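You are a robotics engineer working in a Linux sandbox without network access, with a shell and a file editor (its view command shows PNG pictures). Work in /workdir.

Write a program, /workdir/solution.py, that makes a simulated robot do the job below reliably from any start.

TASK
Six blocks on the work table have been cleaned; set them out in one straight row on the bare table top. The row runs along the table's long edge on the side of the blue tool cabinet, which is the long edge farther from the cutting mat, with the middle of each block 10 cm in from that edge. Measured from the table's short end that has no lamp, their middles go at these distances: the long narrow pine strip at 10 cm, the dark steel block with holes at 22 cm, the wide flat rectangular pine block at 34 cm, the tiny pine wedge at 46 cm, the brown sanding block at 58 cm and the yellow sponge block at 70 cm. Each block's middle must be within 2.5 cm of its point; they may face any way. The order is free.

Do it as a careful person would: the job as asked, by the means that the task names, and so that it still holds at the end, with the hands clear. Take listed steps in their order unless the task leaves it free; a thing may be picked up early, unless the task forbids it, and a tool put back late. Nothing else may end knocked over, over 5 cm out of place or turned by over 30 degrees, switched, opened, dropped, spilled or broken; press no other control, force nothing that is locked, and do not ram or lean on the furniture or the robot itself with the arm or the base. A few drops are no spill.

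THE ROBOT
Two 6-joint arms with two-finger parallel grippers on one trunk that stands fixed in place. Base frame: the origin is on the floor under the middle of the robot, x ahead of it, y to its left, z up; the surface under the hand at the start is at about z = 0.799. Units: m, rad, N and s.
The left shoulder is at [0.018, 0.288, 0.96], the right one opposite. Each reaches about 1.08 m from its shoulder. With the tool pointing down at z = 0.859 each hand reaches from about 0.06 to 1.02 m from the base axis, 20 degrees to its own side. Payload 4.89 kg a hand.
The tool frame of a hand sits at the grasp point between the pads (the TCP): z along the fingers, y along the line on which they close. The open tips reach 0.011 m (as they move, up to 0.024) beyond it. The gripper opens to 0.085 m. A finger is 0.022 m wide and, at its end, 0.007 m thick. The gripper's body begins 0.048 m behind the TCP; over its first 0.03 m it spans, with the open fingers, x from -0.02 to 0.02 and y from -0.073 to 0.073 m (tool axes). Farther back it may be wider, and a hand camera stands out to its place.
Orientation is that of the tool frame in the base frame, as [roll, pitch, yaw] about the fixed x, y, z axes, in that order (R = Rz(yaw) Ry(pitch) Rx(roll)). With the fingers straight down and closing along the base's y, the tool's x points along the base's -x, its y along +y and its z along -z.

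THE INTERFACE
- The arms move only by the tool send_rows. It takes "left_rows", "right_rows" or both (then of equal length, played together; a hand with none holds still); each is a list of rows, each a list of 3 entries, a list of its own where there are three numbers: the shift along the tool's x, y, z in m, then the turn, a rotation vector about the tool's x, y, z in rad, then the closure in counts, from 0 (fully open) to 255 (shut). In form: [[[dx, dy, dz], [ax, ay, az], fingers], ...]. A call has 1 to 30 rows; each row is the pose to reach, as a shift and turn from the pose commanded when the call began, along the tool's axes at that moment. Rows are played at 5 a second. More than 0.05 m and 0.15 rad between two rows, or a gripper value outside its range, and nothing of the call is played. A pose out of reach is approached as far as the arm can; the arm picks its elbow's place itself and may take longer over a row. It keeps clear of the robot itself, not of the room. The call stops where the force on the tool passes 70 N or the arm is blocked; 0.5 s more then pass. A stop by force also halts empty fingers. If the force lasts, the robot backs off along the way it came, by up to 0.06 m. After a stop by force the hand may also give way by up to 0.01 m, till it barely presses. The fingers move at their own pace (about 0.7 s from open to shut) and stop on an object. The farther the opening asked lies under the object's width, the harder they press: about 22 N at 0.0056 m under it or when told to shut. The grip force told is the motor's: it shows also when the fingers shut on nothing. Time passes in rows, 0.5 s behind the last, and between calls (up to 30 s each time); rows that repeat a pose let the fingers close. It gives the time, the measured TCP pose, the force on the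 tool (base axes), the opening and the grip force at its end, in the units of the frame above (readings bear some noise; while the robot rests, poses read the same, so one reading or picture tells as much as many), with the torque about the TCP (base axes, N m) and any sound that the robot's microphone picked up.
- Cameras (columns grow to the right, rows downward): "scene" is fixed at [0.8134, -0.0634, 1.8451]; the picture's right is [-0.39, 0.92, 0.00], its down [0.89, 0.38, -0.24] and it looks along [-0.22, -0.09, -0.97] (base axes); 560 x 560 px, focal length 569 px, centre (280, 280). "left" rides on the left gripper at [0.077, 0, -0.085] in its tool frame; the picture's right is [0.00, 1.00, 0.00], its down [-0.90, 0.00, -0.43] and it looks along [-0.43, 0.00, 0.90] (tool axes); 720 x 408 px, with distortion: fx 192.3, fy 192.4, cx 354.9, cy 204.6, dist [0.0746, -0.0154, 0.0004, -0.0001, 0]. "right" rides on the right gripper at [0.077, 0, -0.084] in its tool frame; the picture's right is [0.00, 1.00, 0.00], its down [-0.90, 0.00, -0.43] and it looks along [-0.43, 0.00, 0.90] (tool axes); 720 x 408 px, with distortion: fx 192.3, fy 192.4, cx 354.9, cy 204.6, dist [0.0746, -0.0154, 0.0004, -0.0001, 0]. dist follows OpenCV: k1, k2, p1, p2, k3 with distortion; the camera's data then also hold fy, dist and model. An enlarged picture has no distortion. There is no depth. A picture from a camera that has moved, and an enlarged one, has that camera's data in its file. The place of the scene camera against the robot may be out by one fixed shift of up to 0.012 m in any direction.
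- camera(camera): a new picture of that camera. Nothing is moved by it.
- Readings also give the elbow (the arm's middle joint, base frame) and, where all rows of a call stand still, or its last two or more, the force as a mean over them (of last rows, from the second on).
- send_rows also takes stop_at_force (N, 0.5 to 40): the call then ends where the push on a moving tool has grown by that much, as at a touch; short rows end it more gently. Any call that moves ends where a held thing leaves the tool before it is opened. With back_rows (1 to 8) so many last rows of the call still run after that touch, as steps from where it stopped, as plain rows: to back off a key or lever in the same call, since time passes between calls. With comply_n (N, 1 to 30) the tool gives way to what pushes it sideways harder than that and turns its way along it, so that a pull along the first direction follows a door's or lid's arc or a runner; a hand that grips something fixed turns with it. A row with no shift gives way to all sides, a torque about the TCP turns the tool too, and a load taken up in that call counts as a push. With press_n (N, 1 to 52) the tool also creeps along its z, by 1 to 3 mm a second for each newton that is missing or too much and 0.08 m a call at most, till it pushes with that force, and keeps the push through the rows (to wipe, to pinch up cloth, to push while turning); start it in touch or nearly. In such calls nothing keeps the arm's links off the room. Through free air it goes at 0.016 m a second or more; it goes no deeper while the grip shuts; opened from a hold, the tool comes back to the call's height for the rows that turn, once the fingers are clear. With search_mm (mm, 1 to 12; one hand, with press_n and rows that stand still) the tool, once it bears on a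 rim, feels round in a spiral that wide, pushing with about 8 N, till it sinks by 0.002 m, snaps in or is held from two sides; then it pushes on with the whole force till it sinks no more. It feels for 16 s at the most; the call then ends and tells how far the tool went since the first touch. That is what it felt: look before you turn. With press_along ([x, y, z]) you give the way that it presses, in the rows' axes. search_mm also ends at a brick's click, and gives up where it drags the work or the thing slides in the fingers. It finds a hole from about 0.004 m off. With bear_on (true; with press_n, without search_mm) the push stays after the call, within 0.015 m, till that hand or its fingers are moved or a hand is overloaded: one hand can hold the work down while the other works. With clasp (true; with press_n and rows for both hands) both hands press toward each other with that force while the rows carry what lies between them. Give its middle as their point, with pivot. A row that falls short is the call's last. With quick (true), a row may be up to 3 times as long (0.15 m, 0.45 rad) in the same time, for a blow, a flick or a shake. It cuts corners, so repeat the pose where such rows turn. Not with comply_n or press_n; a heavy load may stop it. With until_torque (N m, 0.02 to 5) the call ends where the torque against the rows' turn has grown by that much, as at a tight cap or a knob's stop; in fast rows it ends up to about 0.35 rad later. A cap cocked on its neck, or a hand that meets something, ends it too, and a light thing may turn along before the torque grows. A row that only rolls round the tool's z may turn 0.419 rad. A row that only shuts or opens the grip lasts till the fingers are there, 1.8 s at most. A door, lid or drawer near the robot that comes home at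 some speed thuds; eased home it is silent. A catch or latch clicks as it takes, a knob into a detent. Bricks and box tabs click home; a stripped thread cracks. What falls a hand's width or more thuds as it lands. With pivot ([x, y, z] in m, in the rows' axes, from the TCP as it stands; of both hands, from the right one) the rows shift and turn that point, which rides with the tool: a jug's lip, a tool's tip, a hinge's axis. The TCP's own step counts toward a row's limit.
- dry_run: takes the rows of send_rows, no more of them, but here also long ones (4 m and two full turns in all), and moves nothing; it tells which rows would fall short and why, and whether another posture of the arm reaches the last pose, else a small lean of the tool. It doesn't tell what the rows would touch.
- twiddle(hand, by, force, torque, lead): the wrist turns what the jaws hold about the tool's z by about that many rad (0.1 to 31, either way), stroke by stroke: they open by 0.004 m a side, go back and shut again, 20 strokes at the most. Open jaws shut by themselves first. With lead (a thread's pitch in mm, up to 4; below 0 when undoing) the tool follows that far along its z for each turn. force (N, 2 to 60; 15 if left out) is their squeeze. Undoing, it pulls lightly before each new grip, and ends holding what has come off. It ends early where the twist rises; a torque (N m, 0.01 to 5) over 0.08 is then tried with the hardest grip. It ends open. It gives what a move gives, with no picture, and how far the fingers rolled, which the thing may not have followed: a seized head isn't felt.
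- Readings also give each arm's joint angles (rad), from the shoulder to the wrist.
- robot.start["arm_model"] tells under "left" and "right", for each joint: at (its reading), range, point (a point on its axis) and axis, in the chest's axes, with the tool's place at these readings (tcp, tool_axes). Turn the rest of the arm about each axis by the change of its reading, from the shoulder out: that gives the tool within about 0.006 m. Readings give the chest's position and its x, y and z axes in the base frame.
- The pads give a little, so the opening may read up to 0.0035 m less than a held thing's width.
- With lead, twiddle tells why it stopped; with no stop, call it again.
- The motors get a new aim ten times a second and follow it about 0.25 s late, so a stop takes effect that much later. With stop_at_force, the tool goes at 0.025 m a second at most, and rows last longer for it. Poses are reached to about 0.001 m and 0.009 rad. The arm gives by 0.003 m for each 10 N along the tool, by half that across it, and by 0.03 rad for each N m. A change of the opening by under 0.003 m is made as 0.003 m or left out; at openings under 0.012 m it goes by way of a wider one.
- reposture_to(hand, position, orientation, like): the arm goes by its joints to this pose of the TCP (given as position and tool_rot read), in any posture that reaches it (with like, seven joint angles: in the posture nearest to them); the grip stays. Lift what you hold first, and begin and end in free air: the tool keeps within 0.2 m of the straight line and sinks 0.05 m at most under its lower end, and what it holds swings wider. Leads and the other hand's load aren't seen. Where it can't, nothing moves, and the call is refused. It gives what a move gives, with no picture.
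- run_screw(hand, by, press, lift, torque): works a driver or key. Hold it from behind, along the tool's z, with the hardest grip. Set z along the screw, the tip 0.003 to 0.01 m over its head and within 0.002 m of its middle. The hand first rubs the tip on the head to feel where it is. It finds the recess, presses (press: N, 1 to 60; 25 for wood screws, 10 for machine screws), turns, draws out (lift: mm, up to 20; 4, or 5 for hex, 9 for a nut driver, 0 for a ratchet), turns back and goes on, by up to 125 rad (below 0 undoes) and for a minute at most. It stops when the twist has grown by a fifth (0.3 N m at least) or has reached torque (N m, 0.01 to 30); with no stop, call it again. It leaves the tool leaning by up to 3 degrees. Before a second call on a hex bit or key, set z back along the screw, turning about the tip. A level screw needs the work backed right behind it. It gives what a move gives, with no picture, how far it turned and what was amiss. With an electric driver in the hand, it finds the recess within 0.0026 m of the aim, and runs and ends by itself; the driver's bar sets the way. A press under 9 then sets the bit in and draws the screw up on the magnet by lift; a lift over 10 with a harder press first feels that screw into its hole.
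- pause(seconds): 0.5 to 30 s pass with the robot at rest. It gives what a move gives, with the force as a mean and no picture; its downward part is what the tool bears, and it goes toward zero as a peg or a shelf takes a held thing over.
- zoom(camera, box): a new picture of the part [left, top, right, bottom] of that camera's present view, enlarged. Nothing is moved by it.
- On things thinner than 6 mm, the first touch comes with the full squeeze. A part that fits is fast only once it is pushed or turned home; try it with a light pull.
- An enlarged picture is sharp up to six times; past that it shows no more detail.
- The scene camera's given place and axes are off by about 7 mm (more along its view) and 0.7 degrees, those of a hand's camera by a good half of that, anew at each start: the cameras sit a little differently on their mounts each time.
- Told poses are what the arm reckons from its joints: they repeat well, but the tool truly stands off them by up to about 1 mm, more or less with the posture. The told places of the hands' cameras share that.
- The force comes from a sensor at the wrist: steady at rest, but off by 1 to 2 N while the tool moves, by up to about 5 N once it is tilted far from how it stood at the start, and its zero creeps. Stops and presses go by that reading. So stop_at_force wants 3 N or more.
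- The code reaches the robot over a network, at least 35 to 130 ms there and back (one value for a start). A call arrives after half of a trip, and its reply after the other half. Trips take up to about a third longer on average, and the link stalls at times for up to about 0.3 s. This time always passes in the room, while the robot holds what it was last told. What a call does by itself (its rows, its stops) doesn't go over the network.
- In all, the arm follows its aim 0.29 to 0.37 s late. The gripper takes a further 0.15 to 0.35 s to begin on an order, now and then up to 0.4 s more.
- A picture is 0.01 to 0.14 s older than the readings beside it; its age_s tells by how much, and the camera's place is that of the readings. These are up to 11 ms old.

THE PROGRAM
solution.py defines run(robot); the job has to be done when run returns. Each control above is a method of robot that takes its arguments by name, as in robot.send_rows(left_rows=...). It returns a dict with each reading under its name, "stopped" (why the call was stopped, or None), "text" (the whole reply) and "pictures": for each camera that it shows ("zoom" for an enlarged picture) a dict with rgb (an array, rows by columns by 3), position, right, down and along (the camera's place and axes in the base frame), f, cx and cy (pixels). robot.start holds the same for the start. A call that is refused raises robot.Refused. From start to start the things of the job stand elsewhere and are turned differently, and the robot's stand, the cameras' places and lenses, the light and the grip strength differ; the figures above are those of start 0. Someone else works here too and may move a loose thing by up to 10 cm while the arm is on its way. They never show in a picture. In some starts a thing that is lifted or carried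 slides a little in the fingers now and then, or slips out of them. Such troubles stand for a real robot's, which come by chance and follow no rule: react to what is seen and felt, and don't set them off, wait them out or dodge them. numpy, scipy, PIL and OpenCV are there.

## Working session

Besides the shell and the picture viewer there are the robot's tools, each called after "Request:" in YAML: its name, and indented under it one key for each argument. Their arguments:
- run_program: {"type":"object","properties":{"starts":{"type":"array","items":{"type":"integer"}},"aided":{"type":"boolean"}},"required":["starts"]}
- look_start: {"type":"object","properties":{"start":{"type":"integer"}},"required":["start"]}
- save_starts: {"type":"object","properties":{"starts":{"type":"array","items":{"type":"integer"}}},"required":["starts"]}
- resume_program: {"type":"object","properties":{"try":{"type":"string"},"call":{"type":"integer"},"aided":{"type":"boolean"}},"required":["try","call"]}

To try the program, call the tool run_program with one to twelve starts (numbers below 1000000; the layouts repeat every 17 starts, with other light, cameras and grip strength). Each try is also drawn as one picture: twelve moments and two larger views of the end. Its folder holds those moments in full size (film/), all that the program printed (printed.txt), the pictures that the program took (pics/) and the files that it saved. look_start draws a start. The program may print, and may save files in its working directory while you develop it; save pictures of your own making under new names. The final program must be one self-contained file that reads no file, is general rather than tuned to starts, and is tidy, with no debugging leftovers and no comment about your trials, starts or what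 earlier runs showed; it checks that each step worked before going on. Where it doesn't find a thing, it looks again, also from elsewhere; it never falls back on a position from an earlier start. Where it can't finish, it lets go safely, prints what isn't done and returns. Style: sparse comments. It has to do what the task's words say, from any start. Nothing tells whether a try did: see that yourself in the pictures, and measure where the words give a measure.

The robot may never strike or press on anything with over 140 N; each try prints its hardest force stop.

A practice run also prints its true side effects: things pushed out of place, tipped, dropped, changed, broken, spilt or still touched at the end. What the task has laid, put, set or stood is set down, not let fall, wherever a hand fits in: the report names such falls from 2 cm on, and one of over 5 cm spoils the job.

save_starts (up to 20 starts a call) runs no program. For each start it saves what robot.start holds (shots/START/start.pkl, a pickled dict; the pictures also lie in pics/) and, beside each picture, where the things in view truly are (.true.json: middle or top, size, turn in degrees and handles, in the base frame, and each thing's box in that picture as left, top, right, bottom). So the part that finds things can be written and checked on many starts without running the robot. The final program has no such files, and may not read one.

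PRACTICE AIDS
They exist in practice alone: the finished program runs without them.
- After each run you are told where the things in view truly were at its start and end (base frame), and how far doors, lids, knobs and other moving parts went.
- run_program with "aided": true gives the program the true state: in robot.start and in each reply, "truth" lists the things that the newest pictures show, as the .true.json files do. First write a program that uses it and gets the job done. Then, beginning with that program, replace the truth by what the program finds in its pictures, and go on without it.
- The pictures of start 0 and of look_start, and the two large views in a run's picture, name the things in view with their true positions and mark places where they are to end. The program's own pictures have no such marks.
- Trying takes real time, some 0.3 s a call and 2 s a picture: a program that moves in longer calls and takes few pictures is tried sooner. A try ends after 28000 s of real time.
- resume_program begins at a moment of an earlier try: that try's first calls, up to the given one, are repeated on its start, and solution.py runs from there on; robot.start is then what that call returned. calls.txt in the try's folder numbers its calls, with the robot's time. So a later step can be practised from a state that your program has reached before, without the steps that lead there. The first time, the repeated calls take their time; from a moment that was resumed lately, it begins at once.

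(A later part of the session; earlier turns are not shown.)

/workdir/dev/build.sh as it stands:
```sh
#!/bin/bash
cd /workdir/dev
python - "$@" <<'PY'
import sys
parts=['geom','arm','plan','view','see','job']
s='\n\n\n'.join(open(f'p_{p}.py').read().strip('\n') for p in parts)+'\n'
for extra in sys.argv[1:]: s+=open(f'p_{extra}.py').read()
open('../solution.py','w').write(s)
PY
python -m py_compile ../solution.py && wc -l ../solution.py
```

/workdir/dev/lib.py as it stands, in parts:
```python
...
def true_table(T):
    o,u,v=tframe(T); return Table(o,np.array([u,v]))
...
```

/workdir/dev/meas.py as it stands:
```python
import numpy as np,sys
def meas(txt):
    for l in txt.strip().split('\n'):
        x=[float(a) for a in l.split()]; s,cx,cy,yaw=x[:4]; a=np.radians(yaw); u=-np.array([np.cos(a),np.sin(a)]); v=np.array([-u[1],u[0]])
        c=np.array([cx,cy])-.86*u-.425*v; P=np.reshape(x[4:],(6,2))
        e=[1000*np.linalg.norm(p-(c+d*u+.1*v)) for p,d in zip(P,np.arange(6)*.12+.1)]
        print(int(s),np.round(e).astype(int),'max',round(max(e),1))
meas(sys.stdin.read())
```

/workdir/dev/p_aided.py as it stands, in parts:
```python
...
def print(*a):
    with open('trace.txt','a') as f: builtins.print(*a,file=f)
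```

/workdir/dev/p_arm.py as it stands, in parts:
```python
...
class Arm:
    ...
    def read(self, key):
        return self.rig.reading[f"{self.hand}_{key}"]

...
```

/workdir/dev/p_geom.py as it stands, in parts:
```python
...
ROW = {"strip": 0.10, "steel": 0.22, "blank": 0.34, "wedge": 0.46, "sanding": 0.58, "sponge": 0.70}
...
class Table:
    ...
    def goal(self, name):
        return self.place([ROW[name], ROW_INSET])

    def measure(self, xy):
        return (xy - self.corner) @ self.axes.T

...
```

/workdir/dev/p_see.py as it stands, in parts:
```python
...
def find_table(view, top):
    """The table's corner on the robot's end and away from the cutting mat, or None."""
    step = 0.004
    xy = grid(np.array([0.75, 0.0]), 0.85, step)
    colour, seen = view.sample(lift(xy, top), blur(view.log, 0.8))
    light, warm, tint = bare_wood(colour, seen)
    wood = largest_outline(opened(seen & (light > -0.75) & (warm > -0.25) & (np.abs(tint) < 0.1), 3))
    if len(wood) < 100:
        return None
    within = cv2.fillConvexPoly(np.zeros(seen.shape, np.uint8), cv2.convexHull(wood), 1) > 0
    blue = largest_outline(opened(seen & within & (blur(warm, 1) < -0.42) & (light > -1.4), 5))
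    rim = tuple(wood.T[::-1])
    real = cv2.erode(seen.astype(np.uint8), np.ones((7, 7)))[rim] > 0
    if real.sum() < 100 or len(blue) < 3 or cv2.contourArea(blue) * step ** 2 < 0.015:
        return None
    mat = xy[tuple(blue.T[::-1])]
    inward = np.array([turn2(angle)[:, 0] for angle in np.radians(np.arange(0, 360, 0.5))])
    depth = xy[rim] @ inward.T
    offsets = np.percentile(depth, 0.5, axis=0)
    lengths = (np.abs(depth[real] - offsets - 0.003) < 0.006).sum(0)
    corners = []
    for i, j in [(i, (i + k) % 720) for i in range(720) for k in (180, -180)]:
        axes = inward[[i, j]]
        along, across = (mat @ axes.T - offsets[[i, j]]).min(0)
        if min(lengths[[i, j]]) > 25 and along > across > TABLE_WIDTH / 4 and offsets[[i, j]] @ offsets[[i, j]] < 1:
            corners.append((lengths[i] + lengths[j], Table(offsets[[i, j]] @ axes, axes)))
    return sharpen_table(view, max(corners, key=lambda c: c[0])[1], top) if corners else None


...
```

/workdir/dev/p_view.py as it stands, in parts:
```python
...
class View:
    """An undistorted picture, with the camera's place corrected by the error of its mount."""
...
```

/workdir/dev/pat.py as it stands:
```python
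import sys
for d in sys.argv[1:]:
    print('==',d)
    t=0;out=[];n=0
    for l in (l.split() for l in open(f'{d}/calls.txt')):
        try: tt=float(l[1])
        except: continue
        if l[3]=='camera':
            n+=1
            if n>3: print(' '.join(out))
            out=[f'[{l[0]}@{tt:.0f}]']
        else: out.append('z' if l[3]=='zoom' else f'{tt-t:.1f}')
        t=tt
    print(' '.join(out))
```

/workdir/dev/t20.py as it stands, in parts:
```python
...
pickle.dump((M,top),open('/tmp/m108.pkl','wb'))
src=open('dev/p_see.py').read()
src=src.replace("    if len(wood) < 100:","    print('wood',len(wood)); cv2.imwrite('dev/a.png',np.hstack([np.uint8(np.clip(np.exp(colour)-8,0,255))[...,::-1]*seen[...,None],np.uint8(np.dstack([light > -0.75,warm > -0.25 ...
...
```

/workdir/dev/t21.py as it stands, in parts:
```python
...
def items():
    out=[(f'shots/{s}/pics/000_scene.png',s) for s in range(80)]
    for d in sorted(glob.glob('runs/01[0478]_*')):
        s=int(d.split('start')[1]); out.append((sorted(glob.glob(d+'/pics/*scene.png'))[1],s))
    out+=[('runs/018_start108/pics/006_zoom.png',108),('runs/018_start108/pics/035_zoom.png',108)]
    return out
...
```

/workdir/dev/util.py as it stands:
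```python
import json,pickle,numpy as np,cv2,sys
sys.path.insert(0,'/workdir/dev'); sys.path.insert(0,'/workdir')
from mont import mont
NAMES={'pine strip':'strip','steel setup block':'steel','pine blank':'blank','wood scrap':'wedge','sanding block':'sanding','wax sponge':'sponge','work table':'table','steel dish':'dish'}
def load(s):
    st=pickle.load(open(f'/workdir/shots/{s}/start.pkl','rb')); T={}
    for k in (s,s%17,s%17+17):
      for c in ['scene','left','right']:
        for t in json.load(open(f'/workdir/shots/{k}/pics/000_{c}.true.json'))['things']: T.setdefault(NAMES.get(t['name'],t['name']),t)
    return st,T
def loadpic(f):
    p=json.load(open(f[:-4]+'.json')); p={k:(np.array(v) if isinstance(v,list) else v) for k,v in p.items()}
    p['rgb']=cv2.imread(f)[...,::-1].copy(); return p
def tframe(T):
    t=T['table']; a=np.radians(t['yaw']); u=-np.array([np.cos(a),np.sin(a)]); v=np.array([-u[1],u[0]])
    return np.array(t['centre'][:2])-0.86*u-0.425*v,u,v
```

View /workdir/dev/o26.png

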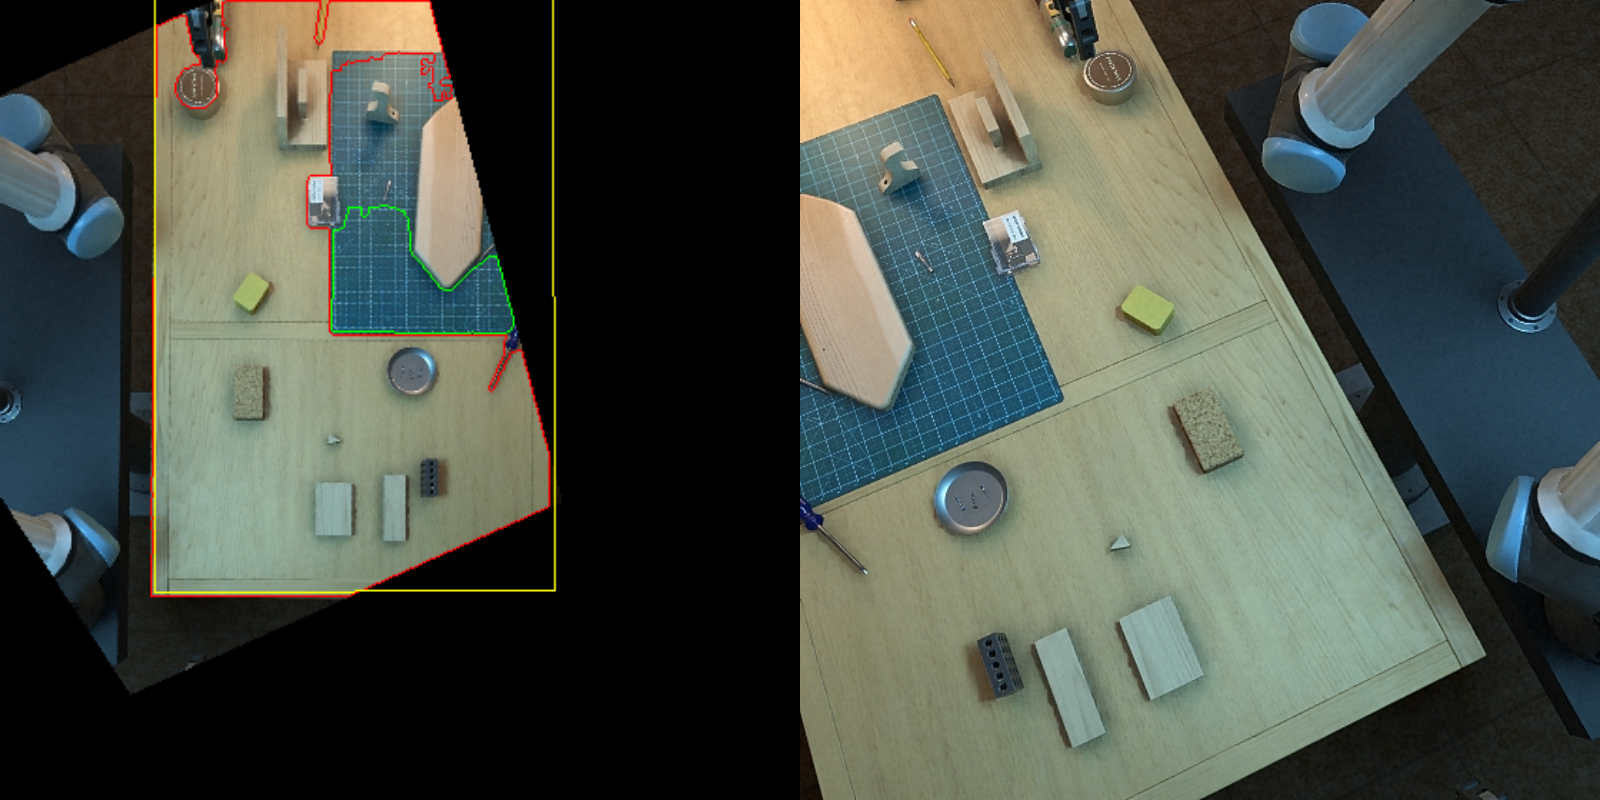

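```bash
cd /workdir && python - <<'E'
p='dev/p_see.py'; s=open(p).read()
a="cv2.erode(seen.astype(np.uint8), np.ones((7, 7)))[rim] > 0"
assert s.count(a)==1
s=s.replace(a,"cv2.erode(seen.astype(np.uint8), np.ones((7, 7)), borderValue=0)[rim] > 0")
open(p,'w').write(s)
E
cat > dev/t27.py <<'E'
import sys,json,re; sys.path.insert(0,'dev')
from lib import *
from multiprocessing import Pool
cv2.setNumThreads(1)
def err(view,tb):
    t=find_table(view,.799); return round(1000*max(np.linalg.norm(t.goal(n)-tb.goal(n)) for n in ROW)) if t else -1
def job(d):
    s=int(d.split('start')[1]); tb=true_table(load(s%17)[1])
    if not os.path.exists(d+'/over.pkl'):
        f=sorted(glob.glob(d+'/pics/*scene.png'))
        return (s%17,s,err(View(loadpic(f[1]),'scene',np.zeros(6)),tb)) if len(f)>3 else None
    out=[]
    for e in pickle.load(open(d+'/over.pkl','rb')):
        if e is None: out.append(None); continue
        pic,cam,clear=e
        v=View(pic,cam,np.zeros(6)); v.clear=clear; out.append(err(v,tb))
    return s%17,s,out
if __name__=='__main__':
    R=[r for r in Pool(2).map(job,sorted(d for d in glob.glob('runs/0*') if int(d[5:8])>=9),1) if r]
    for l in range(17):
        print(l,[r[1:] for r in R if r[0]==l])
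E
python dev/t27.py
```

```text
0 [(0, 23), (34, 10), (51, 6), (102, 15), (68, [32, 2, 3, 4, -1]), (119, 13), (136, 14)]
1 [(35, 26), (35, 26), (52, 15), (103, 20), (69, [31, 5, 5, 9, 11]), (120, 10)]
2 [(36, 18), (36, 18), (104, 8), (53, [19, 4, -1, 6, -1]), (19, [19, 3, -1, 5, -1]), (2, [8, 7, -1, 5, -1]), (70, [19, 5, -1, 4, -1]), (53, [19, 4, 5, -1, -1, -1, -1]), (70, [19, 5, 4, -1, -1, -1, -1]), (36, [18, 6, 6, -1, -1, 7, 6]), (53, [19, 4, 6, -1, -1, 3, 6]), (70, [19, 5, 4, -1, -1, 3, 2]), (121, 20), (138, 15)]
3 [(3, 10), (20, 13), (37, 18), (105, 13), (54, [8, 5, 4, 2, 2]), (122, 18)]
4 [(21, 13), (38, 6), (106, 30), (55, [21, 6, 6, 4, 5]), (123, 24)]
5 [(22, 5), (39, 8), (107, 12), (56, [14, 4, 4, 5, 3]), (124, 12)]
6 [(23, 10), (40, 24), (108, 12), (57, [5, 7, 7, 16, 19]), (125, 23)]
7 [(24, 21), (24, 21), (41, 11), (109, 12), (58, [17, -1, 4, 6, 7]), (126, 9)]
8 [(25, 4), (42, 22), (110, 9), (59, [26, 12, 12, 10, 10]), (127, 12)]
9 [(26, 9), (43, 15), (111, 2), (60, [9, 4, 4, 7, 10]), (128, 18)]
10 [(27, 11), (44, 10), (112, 10), (61, [7, 3, 3, 5, 4]), (129, 11)]
11 [(28, 10), (45, 7), (113, 4), (62, [13, 5, 5, 2, 4]), (130, 20)]
12 [(29, 15), (46, 10), (63, [16, 7, 6, 4, 4]), (114, 22), (131, 13)]
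13 [(30, 12), (47, 28), (64, [14, 5, 6, 5, 6]), (115, 28), (132, 15)]
14 [(31, -1), (48, -1), (48, [-1, 3, 8, 1, 2]), (65, [-1, 9, 10, 2, 2]), (65, [-1, 9, 1, 11, 2, 10, 14]), (65, [-1, 9, 1, 10, 2, 7, -1]), (116, 13), (133, 4)]
15 [(32, 13), (49, 9), (66, [8, 7, 10, 5, 6]), (117, 18), (117, 18), (134, -1)]
16 [(33, 6), (50, 26), (67, [24, 6, 9, 5, 5]), (118, 15), (135, 31)]
```

```bash
cd /workdir && dev/build.sh && awk 'length>120' solution.py | wc -l && python -m pyflakes solution.py 2>/dev/null; grep -n "#" solution.py; grep -n "open(\|pickle\|truth" solution.py; cp solution.py dev/final_v4.py
```

```text
992 ../solution.py
0
85:# Each block as it normally stands, then as it may lie after a fall; in the order of search.
127:# ---------------------------------------------------------------- arms
162:# Palm, wrist and camera, in the tool frame.
271:# ---------------------------------------------------------------- planning
395:# ---------------------------------------------------------------- cameras
503:        if abs(state[18]) < 0.006:  # the told height is better than a measured one that confirms it
508:# ---------------------------------------------------------------- finding things
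758:# ---------------------------------------------------------------- the job
```

Request:
run_program:
  starts: [137,139,140,141,142,143,145,150,151,152,155,172]

```text
start 137: the program ran to its end; ended at 301 s after 199 calls; force stops 0; side effects: none; picture: runs/034_start137/film.png
truly, at the start (base frame, m): pine strip middle [0.552, 0.218, 0.808], turned 135.0 degrees; work table middle [1.17, -0.244, 0.4], turned 135.0 degrees; steel setup block middle [0.805, 0.185, 0.824], turned 135.0 degrees; pine blank middle [0.705, 0.086, 0.808], turned 135.0 degrees; wood scrap middle [0.658, 0.162, 0.808], turned 92.0 degrees; sanding block middle [0.794, -0.142, 0.814], turned 135.0 degrees; wax sponge middle [0.929, -0.139, 0.813]; steel dish middle [0.99, 0.113, 0.807], turned 135.0 degrees
truly, at the end (base frame, m): pine strip middle [0.401, 0.065, 0.808], turned -136.0 degrees; work table middle [1.17, -0.244, 0.4], turned 135.0 degrees; steel setup block middle [0.487, -0.022, 0.824], turned -135.0 degrees; pine blank middle [0.571, -0.105, 0.808], turned -135.0 degrees; wood scrap middle [0.656, -0.193, 0.808], turned 45.0 degrees; sanding block middle [0.743, -0.275, 0.814], turned -135.0 degrees; wax sponge middle [0.822, -0.365, 0.813]
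truly, parts that move: screw case lid turns from 0 (shut) to 115 (open) degrees: -0 at the start, -0 to -0 on the way, -0 at the end; screw case catch turns from 0 (shut) to 80 (open) degrees: -0 at the start, -0 to -0 on the way, -0 at the end
All six blocks are in place.

start 139: the program ran to its end; ended at 256 s after 174 calls; force stops 0; side effects: none; picture: runs/034_start139/film.png
truly, at the start (base frame, m): pine strip middle [0.536, 0.205, 0.808], turned 135.0 degrees; work table middle [1.135, -0.279, 0.4], turned 135.0 degrees; steel setup block middle [0.754, 0.187, 0.824], turned 135.0 degrees; pine blank middle [0.588, -0.097, 0.808], turned 135.0 degrees; wood scrap middle [0.831, 0.173, 0.808], turned 108.0 degrees; sanding block middle [0.787, -0.093, 0.814], turned 135.0 degrees; wax sponge middle [0.834, -0.347, 0.813]
truly, at the end (base frame, m): pine strip middle [0.369, 0.028, 0.808], turned -135.0 degrees; work table middle [1.135, -0.279, 0.4], turned 135.0 degrees; steel setup block middle [0.454, -0.058, 0.824], turned -135.0 degrees; pine blank middle [0.538, -0.141, 0.808], turned -135.0 degrees; wood scrap middle [0.623, -0.228, 0.808], turned 46.0 degrees; sanding block middle [0.709, -0.31, 0.814], turned -135.0 degrees; wax sponge middle [0.794, -0.395, 0.813]
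truly, parts that move: screw case lid turns from 0 (shut) to 115 (open) degrees: -0 at the start, -0 to -0 on the way, -0 at the end
All six blocks are in place.

start 140: the program ran to its end; ended at 265 s after 174 calls; force stops 0; side effects: none; picture: runs/034_start140/film.png
truly, at the start (base frame, m): pine strip middle [0.604, 0.189, 0.808], turned 135.0 degrees; work table middle [1.135, -0.208, 0.4], turned 135.0 degrees; steel setup block middle [0.758, 0.078, 0.824], turned 135.0 degrees; pine blank middle [0.685, 0.054, 0.808], turned 135.0 degrees; wood scrap middle [0.903, 0.08, 0.808], turned 62.0 degrees; sanding block middle [0.865, -0.074, 0.814], turned 135.0 degrees; wax sponge middle [0.812, -0.156, 0.813]
truly, at the end (base frame, m): pine strip middle [0.367, 0.101, 0.808], turned -135.0 degrees; work table middle [1.135, -0.208, 0.4], turned 135.0 degrees; steel setup block middle [0.452, 0.015, 0.824], turned -135.0 degrees; pine blank middle [0.537, -0.07, 0.808], turned -135.0 degrees; wood scrap middle [0.622, -0.156, 0.808], turned 43.0 degrees; sanding block middle [0.709, -0.238, 0.814], turned -134.0 degrees; wax sponge middle [0.791, -0.327, 0.813]
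truly, parts that move: screw case lid turns from 0 (shut) to 115 (open) degrees: -0 at the start, -0 to -0 on the way, -0 at the end
All six blocks are in place.

start 141: the program ran to its end; ended at 296 s after 192 calls; force stops 0; side effects: none; picture: runs/034_start141/film.png
truly, at the start (base frame, m): pine strip middle [0.686, 0.238, 0.808], turned 135.0 degrees; work table middle [1.135, -0.138, 0.4], turned 135.0 degrees; steel setup block middle [0.888, 0.147, 0.824], turned 135.0 degrees; pine blank middle [0.592, 0.189, 0.808], turned 135.0 degrees; wood scrap middle [0.77, 0.038, 0.808], turned 151.0 degrees; sanding block middle [0.884, -0.003, 0.814], turned 135.0 degrees; wax sponge middle [0.897, -0.182, 0.813]
truly, at the end (base frame, m): pine strip middle [0.368, 0.169, 0.808], turned -135.0 degrees; work table middle [1.135, -0.138, 0.4], turned 135.0 degrees; steel setup block middle [0.453, 0.086, 0.824], turned -135.0 degrees; pine blank middle [0.538, 0.0, 0.808], turned -135.0 degrees; wood scrap middle [0.623, -0.085, 0.808], turned -137.0 degrees; sanding block middle [0.71, -0.169, 0.814], turned -135.0 degrees; wax sponge middle [0.793, -0.254, 0.813]
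truly, parts that move: screw case lid turns from 0 (shut) to 115 (open) degrees: -0 at the start, -0 to -0 on the way, -0 at the end; screw case catch turns from 0 (shut) to 80 (open) degrees: -0 at the start, -0 to -0 on the way, -0 at the end
All six blocks are in place.

start 142: the program ran to its end; ended at 273 s after 180 calls; force stops 0; side effects: none; picture: runs/034_start142/film.png
truly, at the start (base frame, m): pine strip middle [0.522, 0.308, 0.808], turned 135.0 degrees; work table middle [1.1, -0.173, 0.4], turned 135.0 degrees; steel setup block middle [0.658, 0.402, 0.824], turned 135.0 degrees; pine blank middle [0.606, 0.36, 0.808], turned 135.0 degrees; wood scrap middle [0.843, 0.111, 0.808], turned -5.0 degrees; sanding block middle [0.767, -0.006, 0.814], turned 135.0 degrees; wax sponge middle [0.73, -0.105, 0.813]; wood screw middle [0.905, 0.171, 0.805], turned -132.0 degrees; wood screw middle [0.917, 0.186, 0.805], turned 30.0 degrees; steel dish middle [0.919, 0.184, 0.807], turned 135.0 degrees
truly, at the end (base frame, m): pine strip middle [0.333, 0.134, 0.808], turned 45.0 degrees; work table middle [1.1, -0.173, 0.4], turned 135.0 degrees; steel setup block middle [0.42, 0.049, 0.824], turned -135.0 degrees; pine blank middle [0.504, -0.035, 0.808], turned -135.0 degrees; wood scrap middle [0.588, -0.121, 0.808], turned 43.0 degrees; sanding block middle [0.673, -0.206, 0.814], turned -135.0 degrees; wax sponge middle [0.76, -0.288, 0.813]
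truly, parts that move: screw case lid turns from 0 (shut) to 115 (open) degrees: -0 at the start, -0 to -0 on the way, -0 at the end
All six blocks are in place.

start 143: the program ran to its end; ended at 268 s after 176 calls; force stops 0; side effects: none; picture: runs/034_start143/film.png
truly, at the start (base frame, m): pine strip middle [0.692, 0.148, 0.808], turned 135.0 degrees; work table middle [1.206, -0.208, 0.4], turned 135.0 degrees; steel setup block middle [0.867, 0.211, 0.824], turned 135.0 degrees; pine blank middle [0.82, -0.161, 0.808], turned 135.0 degrees; wood scrap middle [0.807, -0.004, 0.808], turned 53.0 degrees; sanding block middle [0.945, -0.139, 0.814], turned 135.0 degrees; wax sponge middle [0.983, -0.291, 0.813]
truly, at the end (base frame, m): pine strip middle [0.438, 0.099, 0.808], turned -135.0 degrees; work table middle [1.206, -0.208, 0.4], turned 135.0 degrees; steel setup block middle [0.522, 0.016, 0.824], turned -135.0 degrees; pine blank middle [0.608, -0.07, 0.808], turned -135.0 degrees; wood scrap middle [0.692, -0.155, 0.808], turned 43.0 degrees; sanding block middle [0.781, -0.237, 0.814], turned -135.0 degrees; wax sponge middle [0.865, -0.322, 0.813]
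truly, parts that move: screw case lid turns from 0 (shut) to 115 (open) degrees: -0 at the start, -0 to -0 on the way, -0 at the end; screw case catch turns from 0 (shut) to 80 (open) degrees: -0 at the start, -0 to -0 on the way, -0 at the end
All six blocks are in place.

start 145: the program ran to its end; ended at 328 s after 204 calls; force stops 0; side effects: none; picture: runs/034_start145/film.png
truly, at the start (base frame, m): pine strip middle [0.637, 0.233, 0.808], turned 135.0 degrees; work table middle [1.206, -0.208, 0.4], turned 135.0 degrees; steel setup block middle [0.783, 0.148, 0.824], turned 135.0 degrees; pine blank middle [0.641, -0.14, 0.808], turned 135.0 degrees; wood scrap middle [0.891, 0.059, 0.808], turned 169.0 degrees; sanding block middle [0.951, -0.125, 0.814], turned 135.0 degrees; wax sponge middle [0.908, -0.267, 0.813]
truly, at the end (base frame, m): pine strip middle [0.44, 0.097, 0.808], turned -135.0 degrees; work table middle [1.206, -0.208, 0.4], turned 135.0 degrees; steel setup block middle [0.525, 0.013, 0.824], turned -135.0 degrees; pine blank middle [0.608, -0.071, 0.808], turned -135.0 degrees; wood scrap middle [0.693, -0.158, 0.808], turned -137.0 degrees; sanding block middle [0.78, -0.239, 0.814], turned -136.0 degrees; wax sponge middle [0.865, -0.323, 0.813]
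truly, parts that move: screw case lid turns from 0 (shut) to 115 (open) degrees: -0 at the start, -0 to -0 on the way, -0 at the end; screw case catch turns from 0 (shut) to 80 (open) degrees: -0 at the start, -0 to -0 on the way, -0 at the end
All six blocks are in place.

start 150: the program ran to its end; ended at 276 s after 173 calls; force stops 0; side effects: none; picture: runs/034_start150/film.png
truly, at the start (base frame, m): pine strip middle [0.577, 0.164, 0.808], turned 135.0 degrees; work table middle [1.135, -0.208, 0.4], turned 135.0 degrees; steel setup block middle [0.707, 0.082, 0.824], turned 135.0 degrees; pine blank middle [0.614, -0.156, 0.808], turned 135.0 degrees; wood scrap middle [0.819, 0.108, 0.808], turned -62.0 degrees; sanding block middle [0.85, -0.099, 0.814], turned 135.0 degrees; wax sponge middle [0.859, -0.354, 0.813]
truly, at the end (base frame, m): pine strip middle [0.369, 0.098, 0.808], turned -135.0 degrees; work table middle [1.135, -0.208, 0.4], turned 135.0 degrees; steel setup block middle [0.453, 0.015, 0.824], turned -135.0 degrees; pine blank middle [0.538, -0.071, 0.808], turned -135.0 degrees; wood scrap middle [0.622, -0.156, 0.808], turned -135.0 degrees; sanding block middle [0.708, -0.24, 0.814], turned -136.0 degrees; wax sponge middle [0.79, -0.329, 0.813]
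truly, parts that move: screw case lid turns from 0 (shut) to 115 (open) degrees: -0 at the start, -0 to -0 on the way, -0 at the end
All six blocks are in place.

start 151: the program ran to its end; ended at 262 s after 166 calls; force stops 0; side effects: none; picture: runs/034_start151/film.png
truly, at the start (base frame, m): pine strip middle [0.694, 0.136, 0.808], turned 135.0 degrees; work table middle [1.135, -0.208, 0.4], turned 135.0 degrees; steel setup block middle [0.762, 0.143, 0.824], turned 135.0 degrees; pine blank middle [0.633, -0.104, 0.808], turned 135.0 degrees; wood scrap middle [0.863, 0.088, 0.808], turned -93.0 degrees; sanding block middle [0.783, -0.207, 0.814], turned 135.0 degrees; wax sponge middle [0.902, -0.151, 0.813]; wood screw middle [0.94, 0.136, 0.805], turned -132.0 degrees; wood screw middle [0.953, 0.15, 0.805], turned 30.0 degrees; steel dish middle [0.955, 0.148, 0.807], turned 135.0 degrees; wood screw middle [0.97, 0.16, 0.805], turned 50.0 degrees
truly, at the end (base frame, m): pine strip middle [0.369, 0.098, 0.808], turned -135.0 degrees; work table middle [1.135, -0.208, 0.4], turned 135.0 degrees; steel setup block middle [0.455, 0.012, 0.824], turned -135.0 degrees; pine blank middle [0.538, -0.072, 0.808], turned -135.0 degrees; wood scrap middle [0.624, -0.155, 0.808], turned -135.0 degrees; sanding block middle [0.71, -0.24, 0.814], turned -135.0 degrees; wax sponge middle [0.796, -0.324, 0.813]
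truly, parts that move: screw case lid turns from 0 (shut) to 115 (open) degrees: -0 at the start, -0 to -0 on the way, -0 at the end
All six blocks are in place.

start 152: the program ran to its end; ended at 256 s after 166 calls; force stops 0; side effects: none; picture: runs/034_start152/film.png
truly, at the start (base frame, m): pine strip middle [0.572, 0.119, 0.808], turned 135.0 degrees; work table middle [1.17, -0.244, 0.4], turned 135.0 degrees; steel setup block middle [0.786, -0.033, 0.824], turned 135.0 degrees; pine blank middle [0.619, -0.151, 0.808], turned 135.0 degrees; wood scrap middle [0.851, 0.106, 0.808], turned -39.0 degrees; sanding block middle [0.868, -0.238, 0.814], turned 135.0 degrees; wax sponge middle [0.957, -0.291, 0.813]; wood screw middle [0.988, 0.115, 0.805], turned 30.0 degrees; steel dish middle [0.99, 0.113, 0.807], turned 135.0 degrees
truly, at the end (base frame, m): pine strip middle [0.405, 0.064, 0.808], turned -135.0 degrees; work table middle [1.17, -0.244, 0.4], turned 135.0 degrees; steel setup block middle [0.49, -0.02, 0.824], turned -135.0 degrees; pine blank middle [0.574, -0.106, 0.808], turned -135.0 degrees; wood scrap middle [0.66, -0.192, 0.808], turned 43.0 degrees; sanding block middle [0.746, -0.274, 0.814], turned -135.0 degrees; wax sponge middle [0.831, -0.359, 0.813]
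truly, parts that move: screw case lid turns from 0 (shut) to 115 (open) degrees: -0 at the start, -0 to -0 on the way, -0 at the end; screw case catch turns from 0 (shut) to 80 (open) degrees: -0 at the start, -0 to -0 on the way, -0 at the end
All six blocks are in place.

start 155: the program ran to its end; ended at 262 s after 166 calls; force stops 0; side effects: none; picture: runs/034_start155/film.png
truly, at the start (base frame, m): pine strip middle [0.744, 0.219, 0.808], turned 90.0 degrees; work table middle [0.655, -0.45, 0.4], turned 90.0 degrees; steel setup block middle [0.814, 0.158, 0.824], turned 90.0 degrees; pine blank middle [0.617, 0.223, 0.808], turned 90.0 degrees; wood scrap middle [0.614, 0.074, 0.808], turned 164.0 degrees; sanding block middle [0.438, -0.02, 0.814], turned 90.0 degrees; wax sponge middle [0.442, -0.229, 0.813]; steel dish middle [0.78, -0.07, 0.807], turned 90.0 degrees; screw case catch middle [0.624, -0.39, 0.817], turned to -0.0 degrees (shut 0.0, open 80.0); wood screw middle [0.595, -0.39, 0.807], turned 83.0 degrees; wood screw middle [0.594, -0.403, 0.807], turned 90.0 degrees; screw case lid middle [0.591, -0.426, 0.82], turned to -0.0 degrees (shut 0.0, open 115.0); wood screw middle [0.595, -0.417, 0.807], turned 97.0 degrees; clear screw case middle [0.592, -0.427, 0.809], turned 90.0 degrees; countersink bit middle [0.728, -0.458, 0.805], turned -68.0 degrees
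truly, at the end (base frame, m): pine strip middle [0.333, 0.31, 0.808], turned 0.0 degrees; work table middle [0.655, -0.45, 0.4], turned 90.0 degrees; steel setup block middle [0.331, 0.19, 0.824], turned 180.0 degrees; pine blank middle [0.331, 0.072, 0.808], turned 0.0 degrees; wood scrap middle [0.328, -0.049, 0.808], turned 177.0 degrees; sanding block middle [0.333, -0.168, 0.814], turned 180.0 degrees; wax sponge middle [0.326, -0.288, 0.813]; paste wax tin lid middle [0.33, -0.65, 0.83], turned 90.0 degrees; paste wax tin middle [0.33, -0.65, 0.816], turned 90.0 degrees; slotted pine stand middle [0.547, -0.635, 0.843], turned 90.0 degrees; screw case lid middle [0.591, -0.426, 0.82], turned to -0.0 degrees (shut 0.0, open 115.0); clear screw case middle [0.592, -0.427, 0.809], turned 90.0 degrees; wood screw middle [0.595, -0.417, 0.807], turned 97.0 degrees; wood screw middle [0.595, -0.39, 0.807], turned 83.0 degrees; screw case catch middle [0.624, -0.39, 0.817], turned to -0.0 degrees (shut 0.0, open 80.0); hilt button middle [0.37, -0.815, 0.839], slid to -0.0 (shut 0.0, open 0.002)
truly, parts that move: screw case catch turns from 0 (shut) to 80 (open) degrees: -0 at the start, -0 to -0 on the way, -0 at the end; screw case lid turns from 0 (shut) to 115 (open) degrees: -0 at the start, -0 to -0 on the way, -0 at the end; hilt button slides from 0 (shut) to 2 (open) mm: -0 at the start, -0 to -0 on the way, -0 at the end
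All six blocks are in place.

start 172: the program ran to its end; ended at 268 s after 178 calls; force stops 0; side effects: none; picture: runs/034_start172/film.png
truly, at the start (base frame, m): pine strip middle [0.744, 0.219, 0.808], turned 90.0 degrees; work table middle [0.655, -0.45, 0.4], turned 90.0 degrees; steel setup block middle [0.814, 0.158, 0.824], turned 90.0 degrees; pine blank middle [0.617, 0.223, 0.808], turned 90.0 degrees; wood scrap middle [0.614, 0.074, 0.808], turned 164.0 degrees; sanding block middle [0.438, -0.02, 0.814], turned 90.0 degrees; wax sponge middle [0.442, -0.229, 0.813]; wood screw middle [0.595, -0.39, 0.807], turned 83.0 degrees; screw case catch middle [0.624, -0.39, 0.817], turned to -0.0 degrees (shut 0.0, open 80.0); wood screw middle [0.594, -0.403, 0.807], turned 90.0 degrees; screw case lid middle [0.591, -0.426, 0.82], turned to -0.0 degrees (shut 0.0, open 115.0); wood screw middle [0.595, -0.417, 0.807], turned 97.0 degrees; steel dish middle [0.78, -0.07, 0.807], turned 90.0 degrees; clear screw case middle [0.592, -0.427, 0.809], turned 90.0 degrees; countersink bit middle [0.728, -0.458, 0.805], turned -68.0 degrees
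truly, at the end (base frame, m): pine strip middle [0.331, 0.308, 0.808], turned -180.0 degrees; work table middle [0.655, -0.45, 0.4], turned 90.0 degrees; steel setup block middle [0.332, 0.189, 0.824], turned -180.0 degrees; pine blank middle [0.33, 0.07, 0.808], turned 0.0 degrees; wood scrap middle [0.331, -0.05, 0.808], turned 178.0 degrees; sanding block middle [0.335, -0.17, 0.814], turned -179.0 degrees; wax sponge middle [0.333, -0.289, 0.813]; paste wax tin lid middle [0.33, -0.65, 0.83], turned 90.0 degrees; paste wax tin middle [0.33, -0.65, 0.816], turned 90.0 degrees; slotted pine stand middle [0.547, -0.635, 0.843], turned 90.0 degrees; screw case lid middle [0.591, -0.426, 0.82], turned to -0.0 degrees (shut 0.0, open 115.0); clear screw case middle [0.592, -0.427, 0.809], turned 90.0 degrees; wood screw middle [0.595, -0.417, 0.807], turned 97.0 degrees; wood screw middle [0.594, -0.403, 0.807], turned 90.0 degrees; wood screw middle [0.595, -0.39, 0.807], turned 83.0 degrees; screw case catch middle [0.624, -0.39, 0.817], turned to -0.0 degrees (shut 0.0, open 80.0)
truly, parts that move: screw case catch turns from 0 (shut) to 80 (open) degrees: -0 at the start, -0 to -0 on the way, -0 at the end; screw case lid turns from 0 (shut) to 115 (open) degrees: -0 at the start, -0 to -0 on the way, -0 at the end
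All six blocks are in place.
```

```bash
cd /workdir && python dev/meas.py <<'E'
137 1.17 -0.244 135 0.401 0.065 0.487 -0.022 0.571 -0.105 0.656 -0.193 0.743 -0.275 0.822 -0.365
139 1.135 -0.279 135 0.369 0.028 0.454 -0.058 0.538 -0.141 0.623 -0.228 0.709 -0.31 0.794 -0.395
140 1.135 -0.208 135 0.367 0.101 0.452 0.015 0.537 -0.07 0.622 -0.156 0.709 -0.238 0.791 -0.327
141 1.135 -0.138 135 0.368 0.169 0.453 0.086 0.538 0.0 0.623 -0.085 0.71 -0.169 0.793 -0.254
142 1.1 -0.173 135 0.333 0.134 0.42 0.049 0.504 -0.035 0.588 -0.121 0.673 -0.206 0.76 -0.288
143 1.206 -0.208 135 0.438 0.099 0.522 0.016 0.608 -0.07 0.692 -0.155 0.781 -0.237 0.865 -0.322
145 1.206 -0.208 135 0.44 0.097 0.525 0.013 0.608 -0.071 0.693 -0.158 0.78 -0.239 0.865 -0.323
150 1.135 -0.208 135 0.369 0.098 0.453 0.015 0.538 -0.071 0.622 -0.156 0.708 -0.24 0.79 -0.329
151 1.135 -0.208 135 0.369 0.098 0.455 0.012 0.538 -0.072 0.624 -0.155 0.71 -0.24 0.796 -0.324
152 1.17 -0.244 135 0.405 0.064 0.49 -0.02 0.574 -0.106 0.66 -0.192 0.746 -0.274 0.831 -0.359
155 0.655 -0.45 90 0.333 0.31 0.331 0.19 0.331 0.072 0.328 -0.049 0.333 -0.168 0.326 -0.288
172 0.655 -0.45 90 0.331 0.308 0.332 0.189 0.33 0.07 0.331 -0.05 0.335 -0.17 0.333 -0.289
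E
for d in runs/034_*; do echo -n "$d $(ls $d/pics/*scene.png | wc -l); "; done; echo; python dev/pat.py runs/034_start137 runs/034_start141 runs/034_start145; cmp solution.py dev/final_v4.py && echo same
python - <<'E'
import cv2,glob,numpy as np
rows=[]
for s in (137,141,145):
    f=sorted(glob.glob(f'runs/034_start{s}/pics/*scene.png'))[3:]; rows.append(np.hstack([cv2.resize(cv2.imread(x),(280,280),interpolation=cv2.INTER_AREA) for x in f[:8]]))
cv2.imwrite('dev/o27.png',np.vstack(rows))
E
```

```text
137 [2 1 2 2 1 7] max 6.7
139 [1 2 1 2 2 2] max 2.2
140 [2 1 1 1 3 3] max 2.6
141 [1 1 1 1 3 1] max 2.9
142 [1 2 2 1 1 3] max 3.4
143 [1 2 1 1 4 3] max 4.0
145 [3 2 1 3 2 3] max 3.1
150 [2 0 1 1 1 5] max 4.8
151 [2 4 2 2 3 4] max 4.0
152 [2 3 2 3 4 4] max 4.3
155 [3 1 2 2 4 4] max 4.5
172 [2 2 0 1 5 3] max 5.0
runs/034_start137 11; runs/034_start139 10; runs/034_start140 10; runs/034_start141 11; runs/034_start142 10; runs/034_start143 10; runs/034_start145 11; runs/034_start150 10; runs/034_start151 10; runs/034_start152 10; runs/034_start155 10; runs/034_start172 10; 
== runs/034_start137
[24@48] z z z z z z z z z z z z z z z z z z z z z z z z z z z z z z z 7.2 z 2.3 1.3 4.1 1.5 1.5 3.7 2.2 1.4 1.8 1.6 4.3
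[69@100] z z z z z z 4.9 z 1.9 2.1 4.1 1.5 1.5 2.7 2.9 2.3 1.3 1.9 1.7 5.2
[90@138] z z z z z z 5.3 z 1.8 0.9 3.8 1.9 0.9 4.1
[105@159] z z z z z z z z z z z z 4.8 z 1.8 0.9 4.1 1.6 1.5 2.5 2.5 2.4 1.3 1.9 1.3 3.5
[132@196] z z z z z z 4.7 z 1.9 1.5 4.2 1.5 1.5 2.9 2.9 2.4 1.3 1.9 1.5 4.1
[153@231] z z z z z z 5.6 z 1.9 0.9 4.2 1.5 1.5 3.7 2.2 1.3 2.0 0.9 3.7
[173@264] z z z z z z 5.3 z 1.7 1.3 4.1 1.5 1.5 2.9 2.7 1.3 1.9 1.3 3.7
[193@297] z z z z z z
== runs/034_start141
[24@48] z z z z z z z z z z z z z z z z z z z z z z z z z z z 4.8 z 2.2 1.3 4.2 1.4 1.8 3.7 3.1 1.4 2.0 1.3 3.2
[65@94] z z z z z z 6.3 z 2.2 1.5 4.2 1.6 1.5 3.2 2.4 1.3 2.0 1.7 3.9
[85@130] z z z z z z 6.1 z 1.9 1.0 4.1 1.6 1.6 3.7 2.3 1.2 1.9 1.0 4.1
[105@164] z z z z z z 5.0 z 2.0 1.5 4.2 1.3 1.6 2.8 2.7 2.5 1.4 2.0 1.9 3.6
[126@200] z z z z z z 5.0 z 1.5 1.4 4.1 1.6 1.6 2.9 2.4 1.3 2.0 1.3 3.8
[146@232] z z z z z z 5.6 z 1.8 1.0 3.9 1.9 1.0 5.0
[161@255] z z z z z z z z z z z 5.7 z 1.9 1.0 4.1 1.6 1.6 3.5 2.3 1.4 1.9 1.4 3.7
[186@292] z z z z z z
== runs/034_start145
[30@65] z z z z z z z z z z z z z z z z z z z z z z z z z z z z z z z 4.9 z 2.5 1.4 4.2 1.6 1.6 3.9 2.4 1.4 2.0 1.5 3.6
[75@120] z z z z z z 4.8 z 2.0 1.7 4.2 1.6 1.6 3.8 2.4 1.4 2.0 1.6 4.0
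[95@154] z z z z z z 4.5 z 2.0 1.0 4.2 1.9 1.6 3.8 2.3 1.5 2.0 1.0 4.0
[115@187] z z z z z z 4.9 z 1.6 1.5 4.2 1.6 1.6 3.0 2.4 1.4 2.0 1.4 4.0
[135@220] z z z z z z 5.6 z 2.1 1.8 4.3 1.6 1.6 3.2 2.5 1.5 2.0 1.6 5.0
[155@256] z z z z z z 5.6 z 2.0 1.0 4.2 1.6 1.4 2.1 1.4 5.0
[172@285] z z z z z z z z z z z z 5.5 z 2.0 1.0 4.2 1.6 1.7 3.8 2.3 1.6 2.0 1.4 3.9
[198@324] z z z z z z
same
```

View /workdir/dev/o27.png

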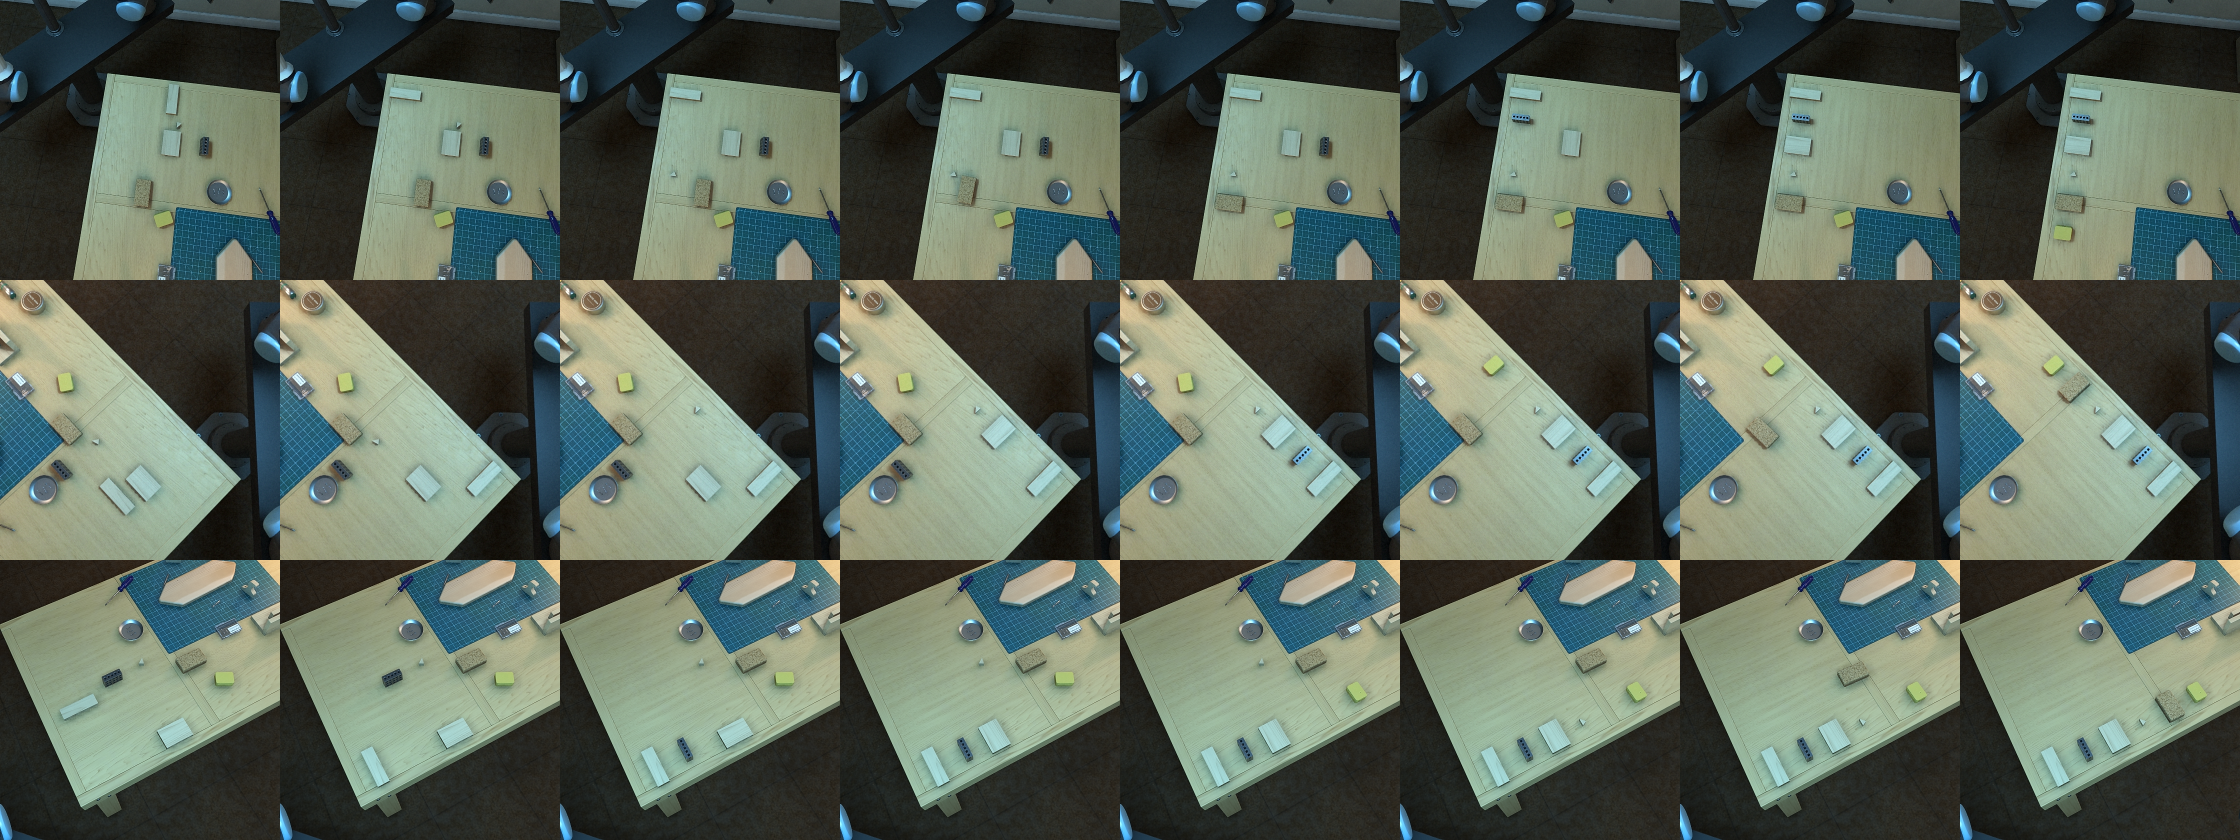

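```bash
cd /workdir && python dev/t26.py runs/034_start145/pics/004_scene.png; python dev/t26.py runs/033_start134/pics/004_scene.png; python dev/t26.py runs/034_start145/pics/004_scene.png >/dev/null; cmp solution.py dev/final_v4.py && echo same
```

```text
852 435 0.115224
coarse [0.247904   0.02609556] [[ 0.76040597 -0.64944805]
 [ 0.64944805  0.76040597]] true [0.29736779 0.09959145] [[ 0.70710678 -0.70710678]
 [ 0.70710678  0.70710678]]
sharp None
None
627 108 0.012672
None
same
```

View /workdir/dev/o26.png

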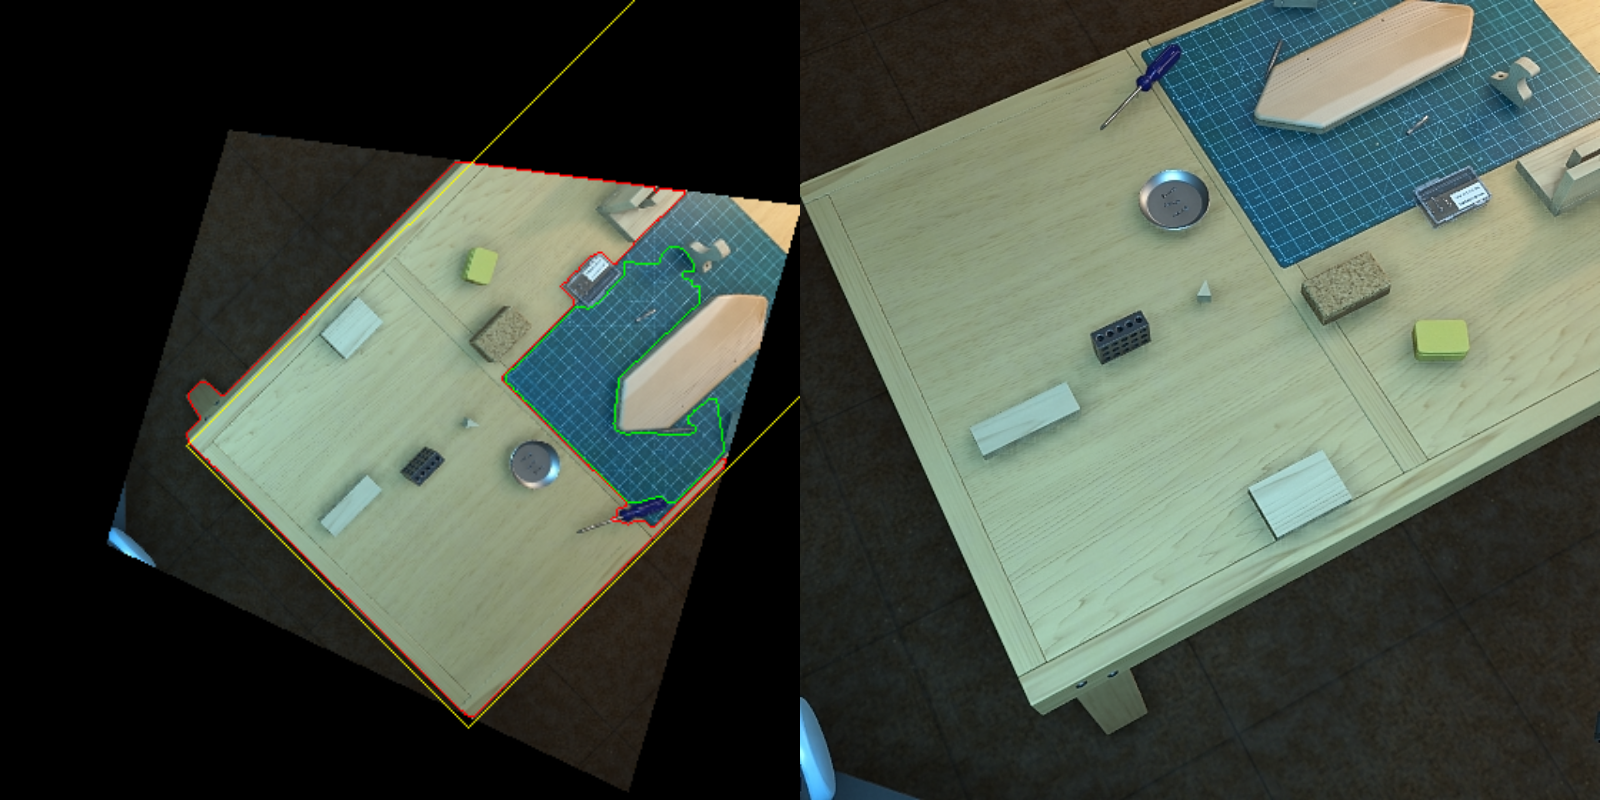

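```bash
cd /workdir && cat > dev/t28.py <<'E'
import sys,json,re; sys.path.insert(0,'dev')
from lib import *
out={}
for f in sorted(glob.glob('shots/*/pics/000_scene.json')+glob.glob('shots/*/pics/*scene.json')+glob.glob('runs/*/pics/000_scene.json')):
    if 'true' in f: continue
    s=int(f.split('/')[1].split('start')[-1]); j=json.load(open(f))
    if s in out: continue
    tb=true_table(load(s%17)[1]); p=np.array(j['position']); uv=tb.measure(p[:2])
    out[s]=(uv.round(2),round(p[2]-.799,2))
print(len(out))
for s,(uv,h) in sorted(out.items(),key=lambda kv:kv[1][0].min())[:25]: print(s,s%17,uv,h,'slope %.2f'%(-uv.min()/h))
E
python dev/t28.py
```

```text
128
145 9 [ 0.11 -0.25] 1.27 slope 0.20
155 2 [ 0.75 -0.13] 1.35 slope 0.10
143 7 [ 0.4  -0.12] 0.94 slope 0.13
116 14 [ 0.55 -0.11] 0.97 slope 0.11
140 4 [ 0.03 -0.11] 1.24 slope 0.09
53 2 [ 0.48 -0.1 ] 1.04 slope 0.10
132 13 [ 0.51 -0.1 ] 1.0 slope 0.10
11 11 [ 0.28 -0.06] 0.97 slope 0.06
26 9 [ 0.42 -0.06] 0.99 slope 0.06
3 3 [ 0.44 -0.05] 0.99 slope 0.05
15 15 [ 0.43 -0.04] 0.94 slope 0.04
16 16 [ 0.38 -0.03] 1.0 slope 0.03
41 7 [ 0.33 -0.02] 0.97 slope 0.02
109 7 [0.65 0.  ] 0.95 slope -0.00
172 2 [0.45 0.  ] 1.07 slope -0.00
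13 13 [0.5  0.01] 1.02 slope -0.01
8 8 [0.35 0.02] 0.99 slope -0.02
70 2 [0.54 0.02] 1.43 slope -0.01
121 2 [0.42 0.02] 1.08 slope -0.02
62 11 [0.53 0.03] 1.0 slope -0.03
19 2 [0.57 0.05] 1.09 slope -0.05
32 15 [0.64 0.07] 0.93 slope -0.08
108 6 [0.07 0.12] 0.97 slope -0.07
54 3 [0.5  0.09] 1.02 slope -0.09
17 0 [0.54 0.09] 1.05 slope -0.09
```

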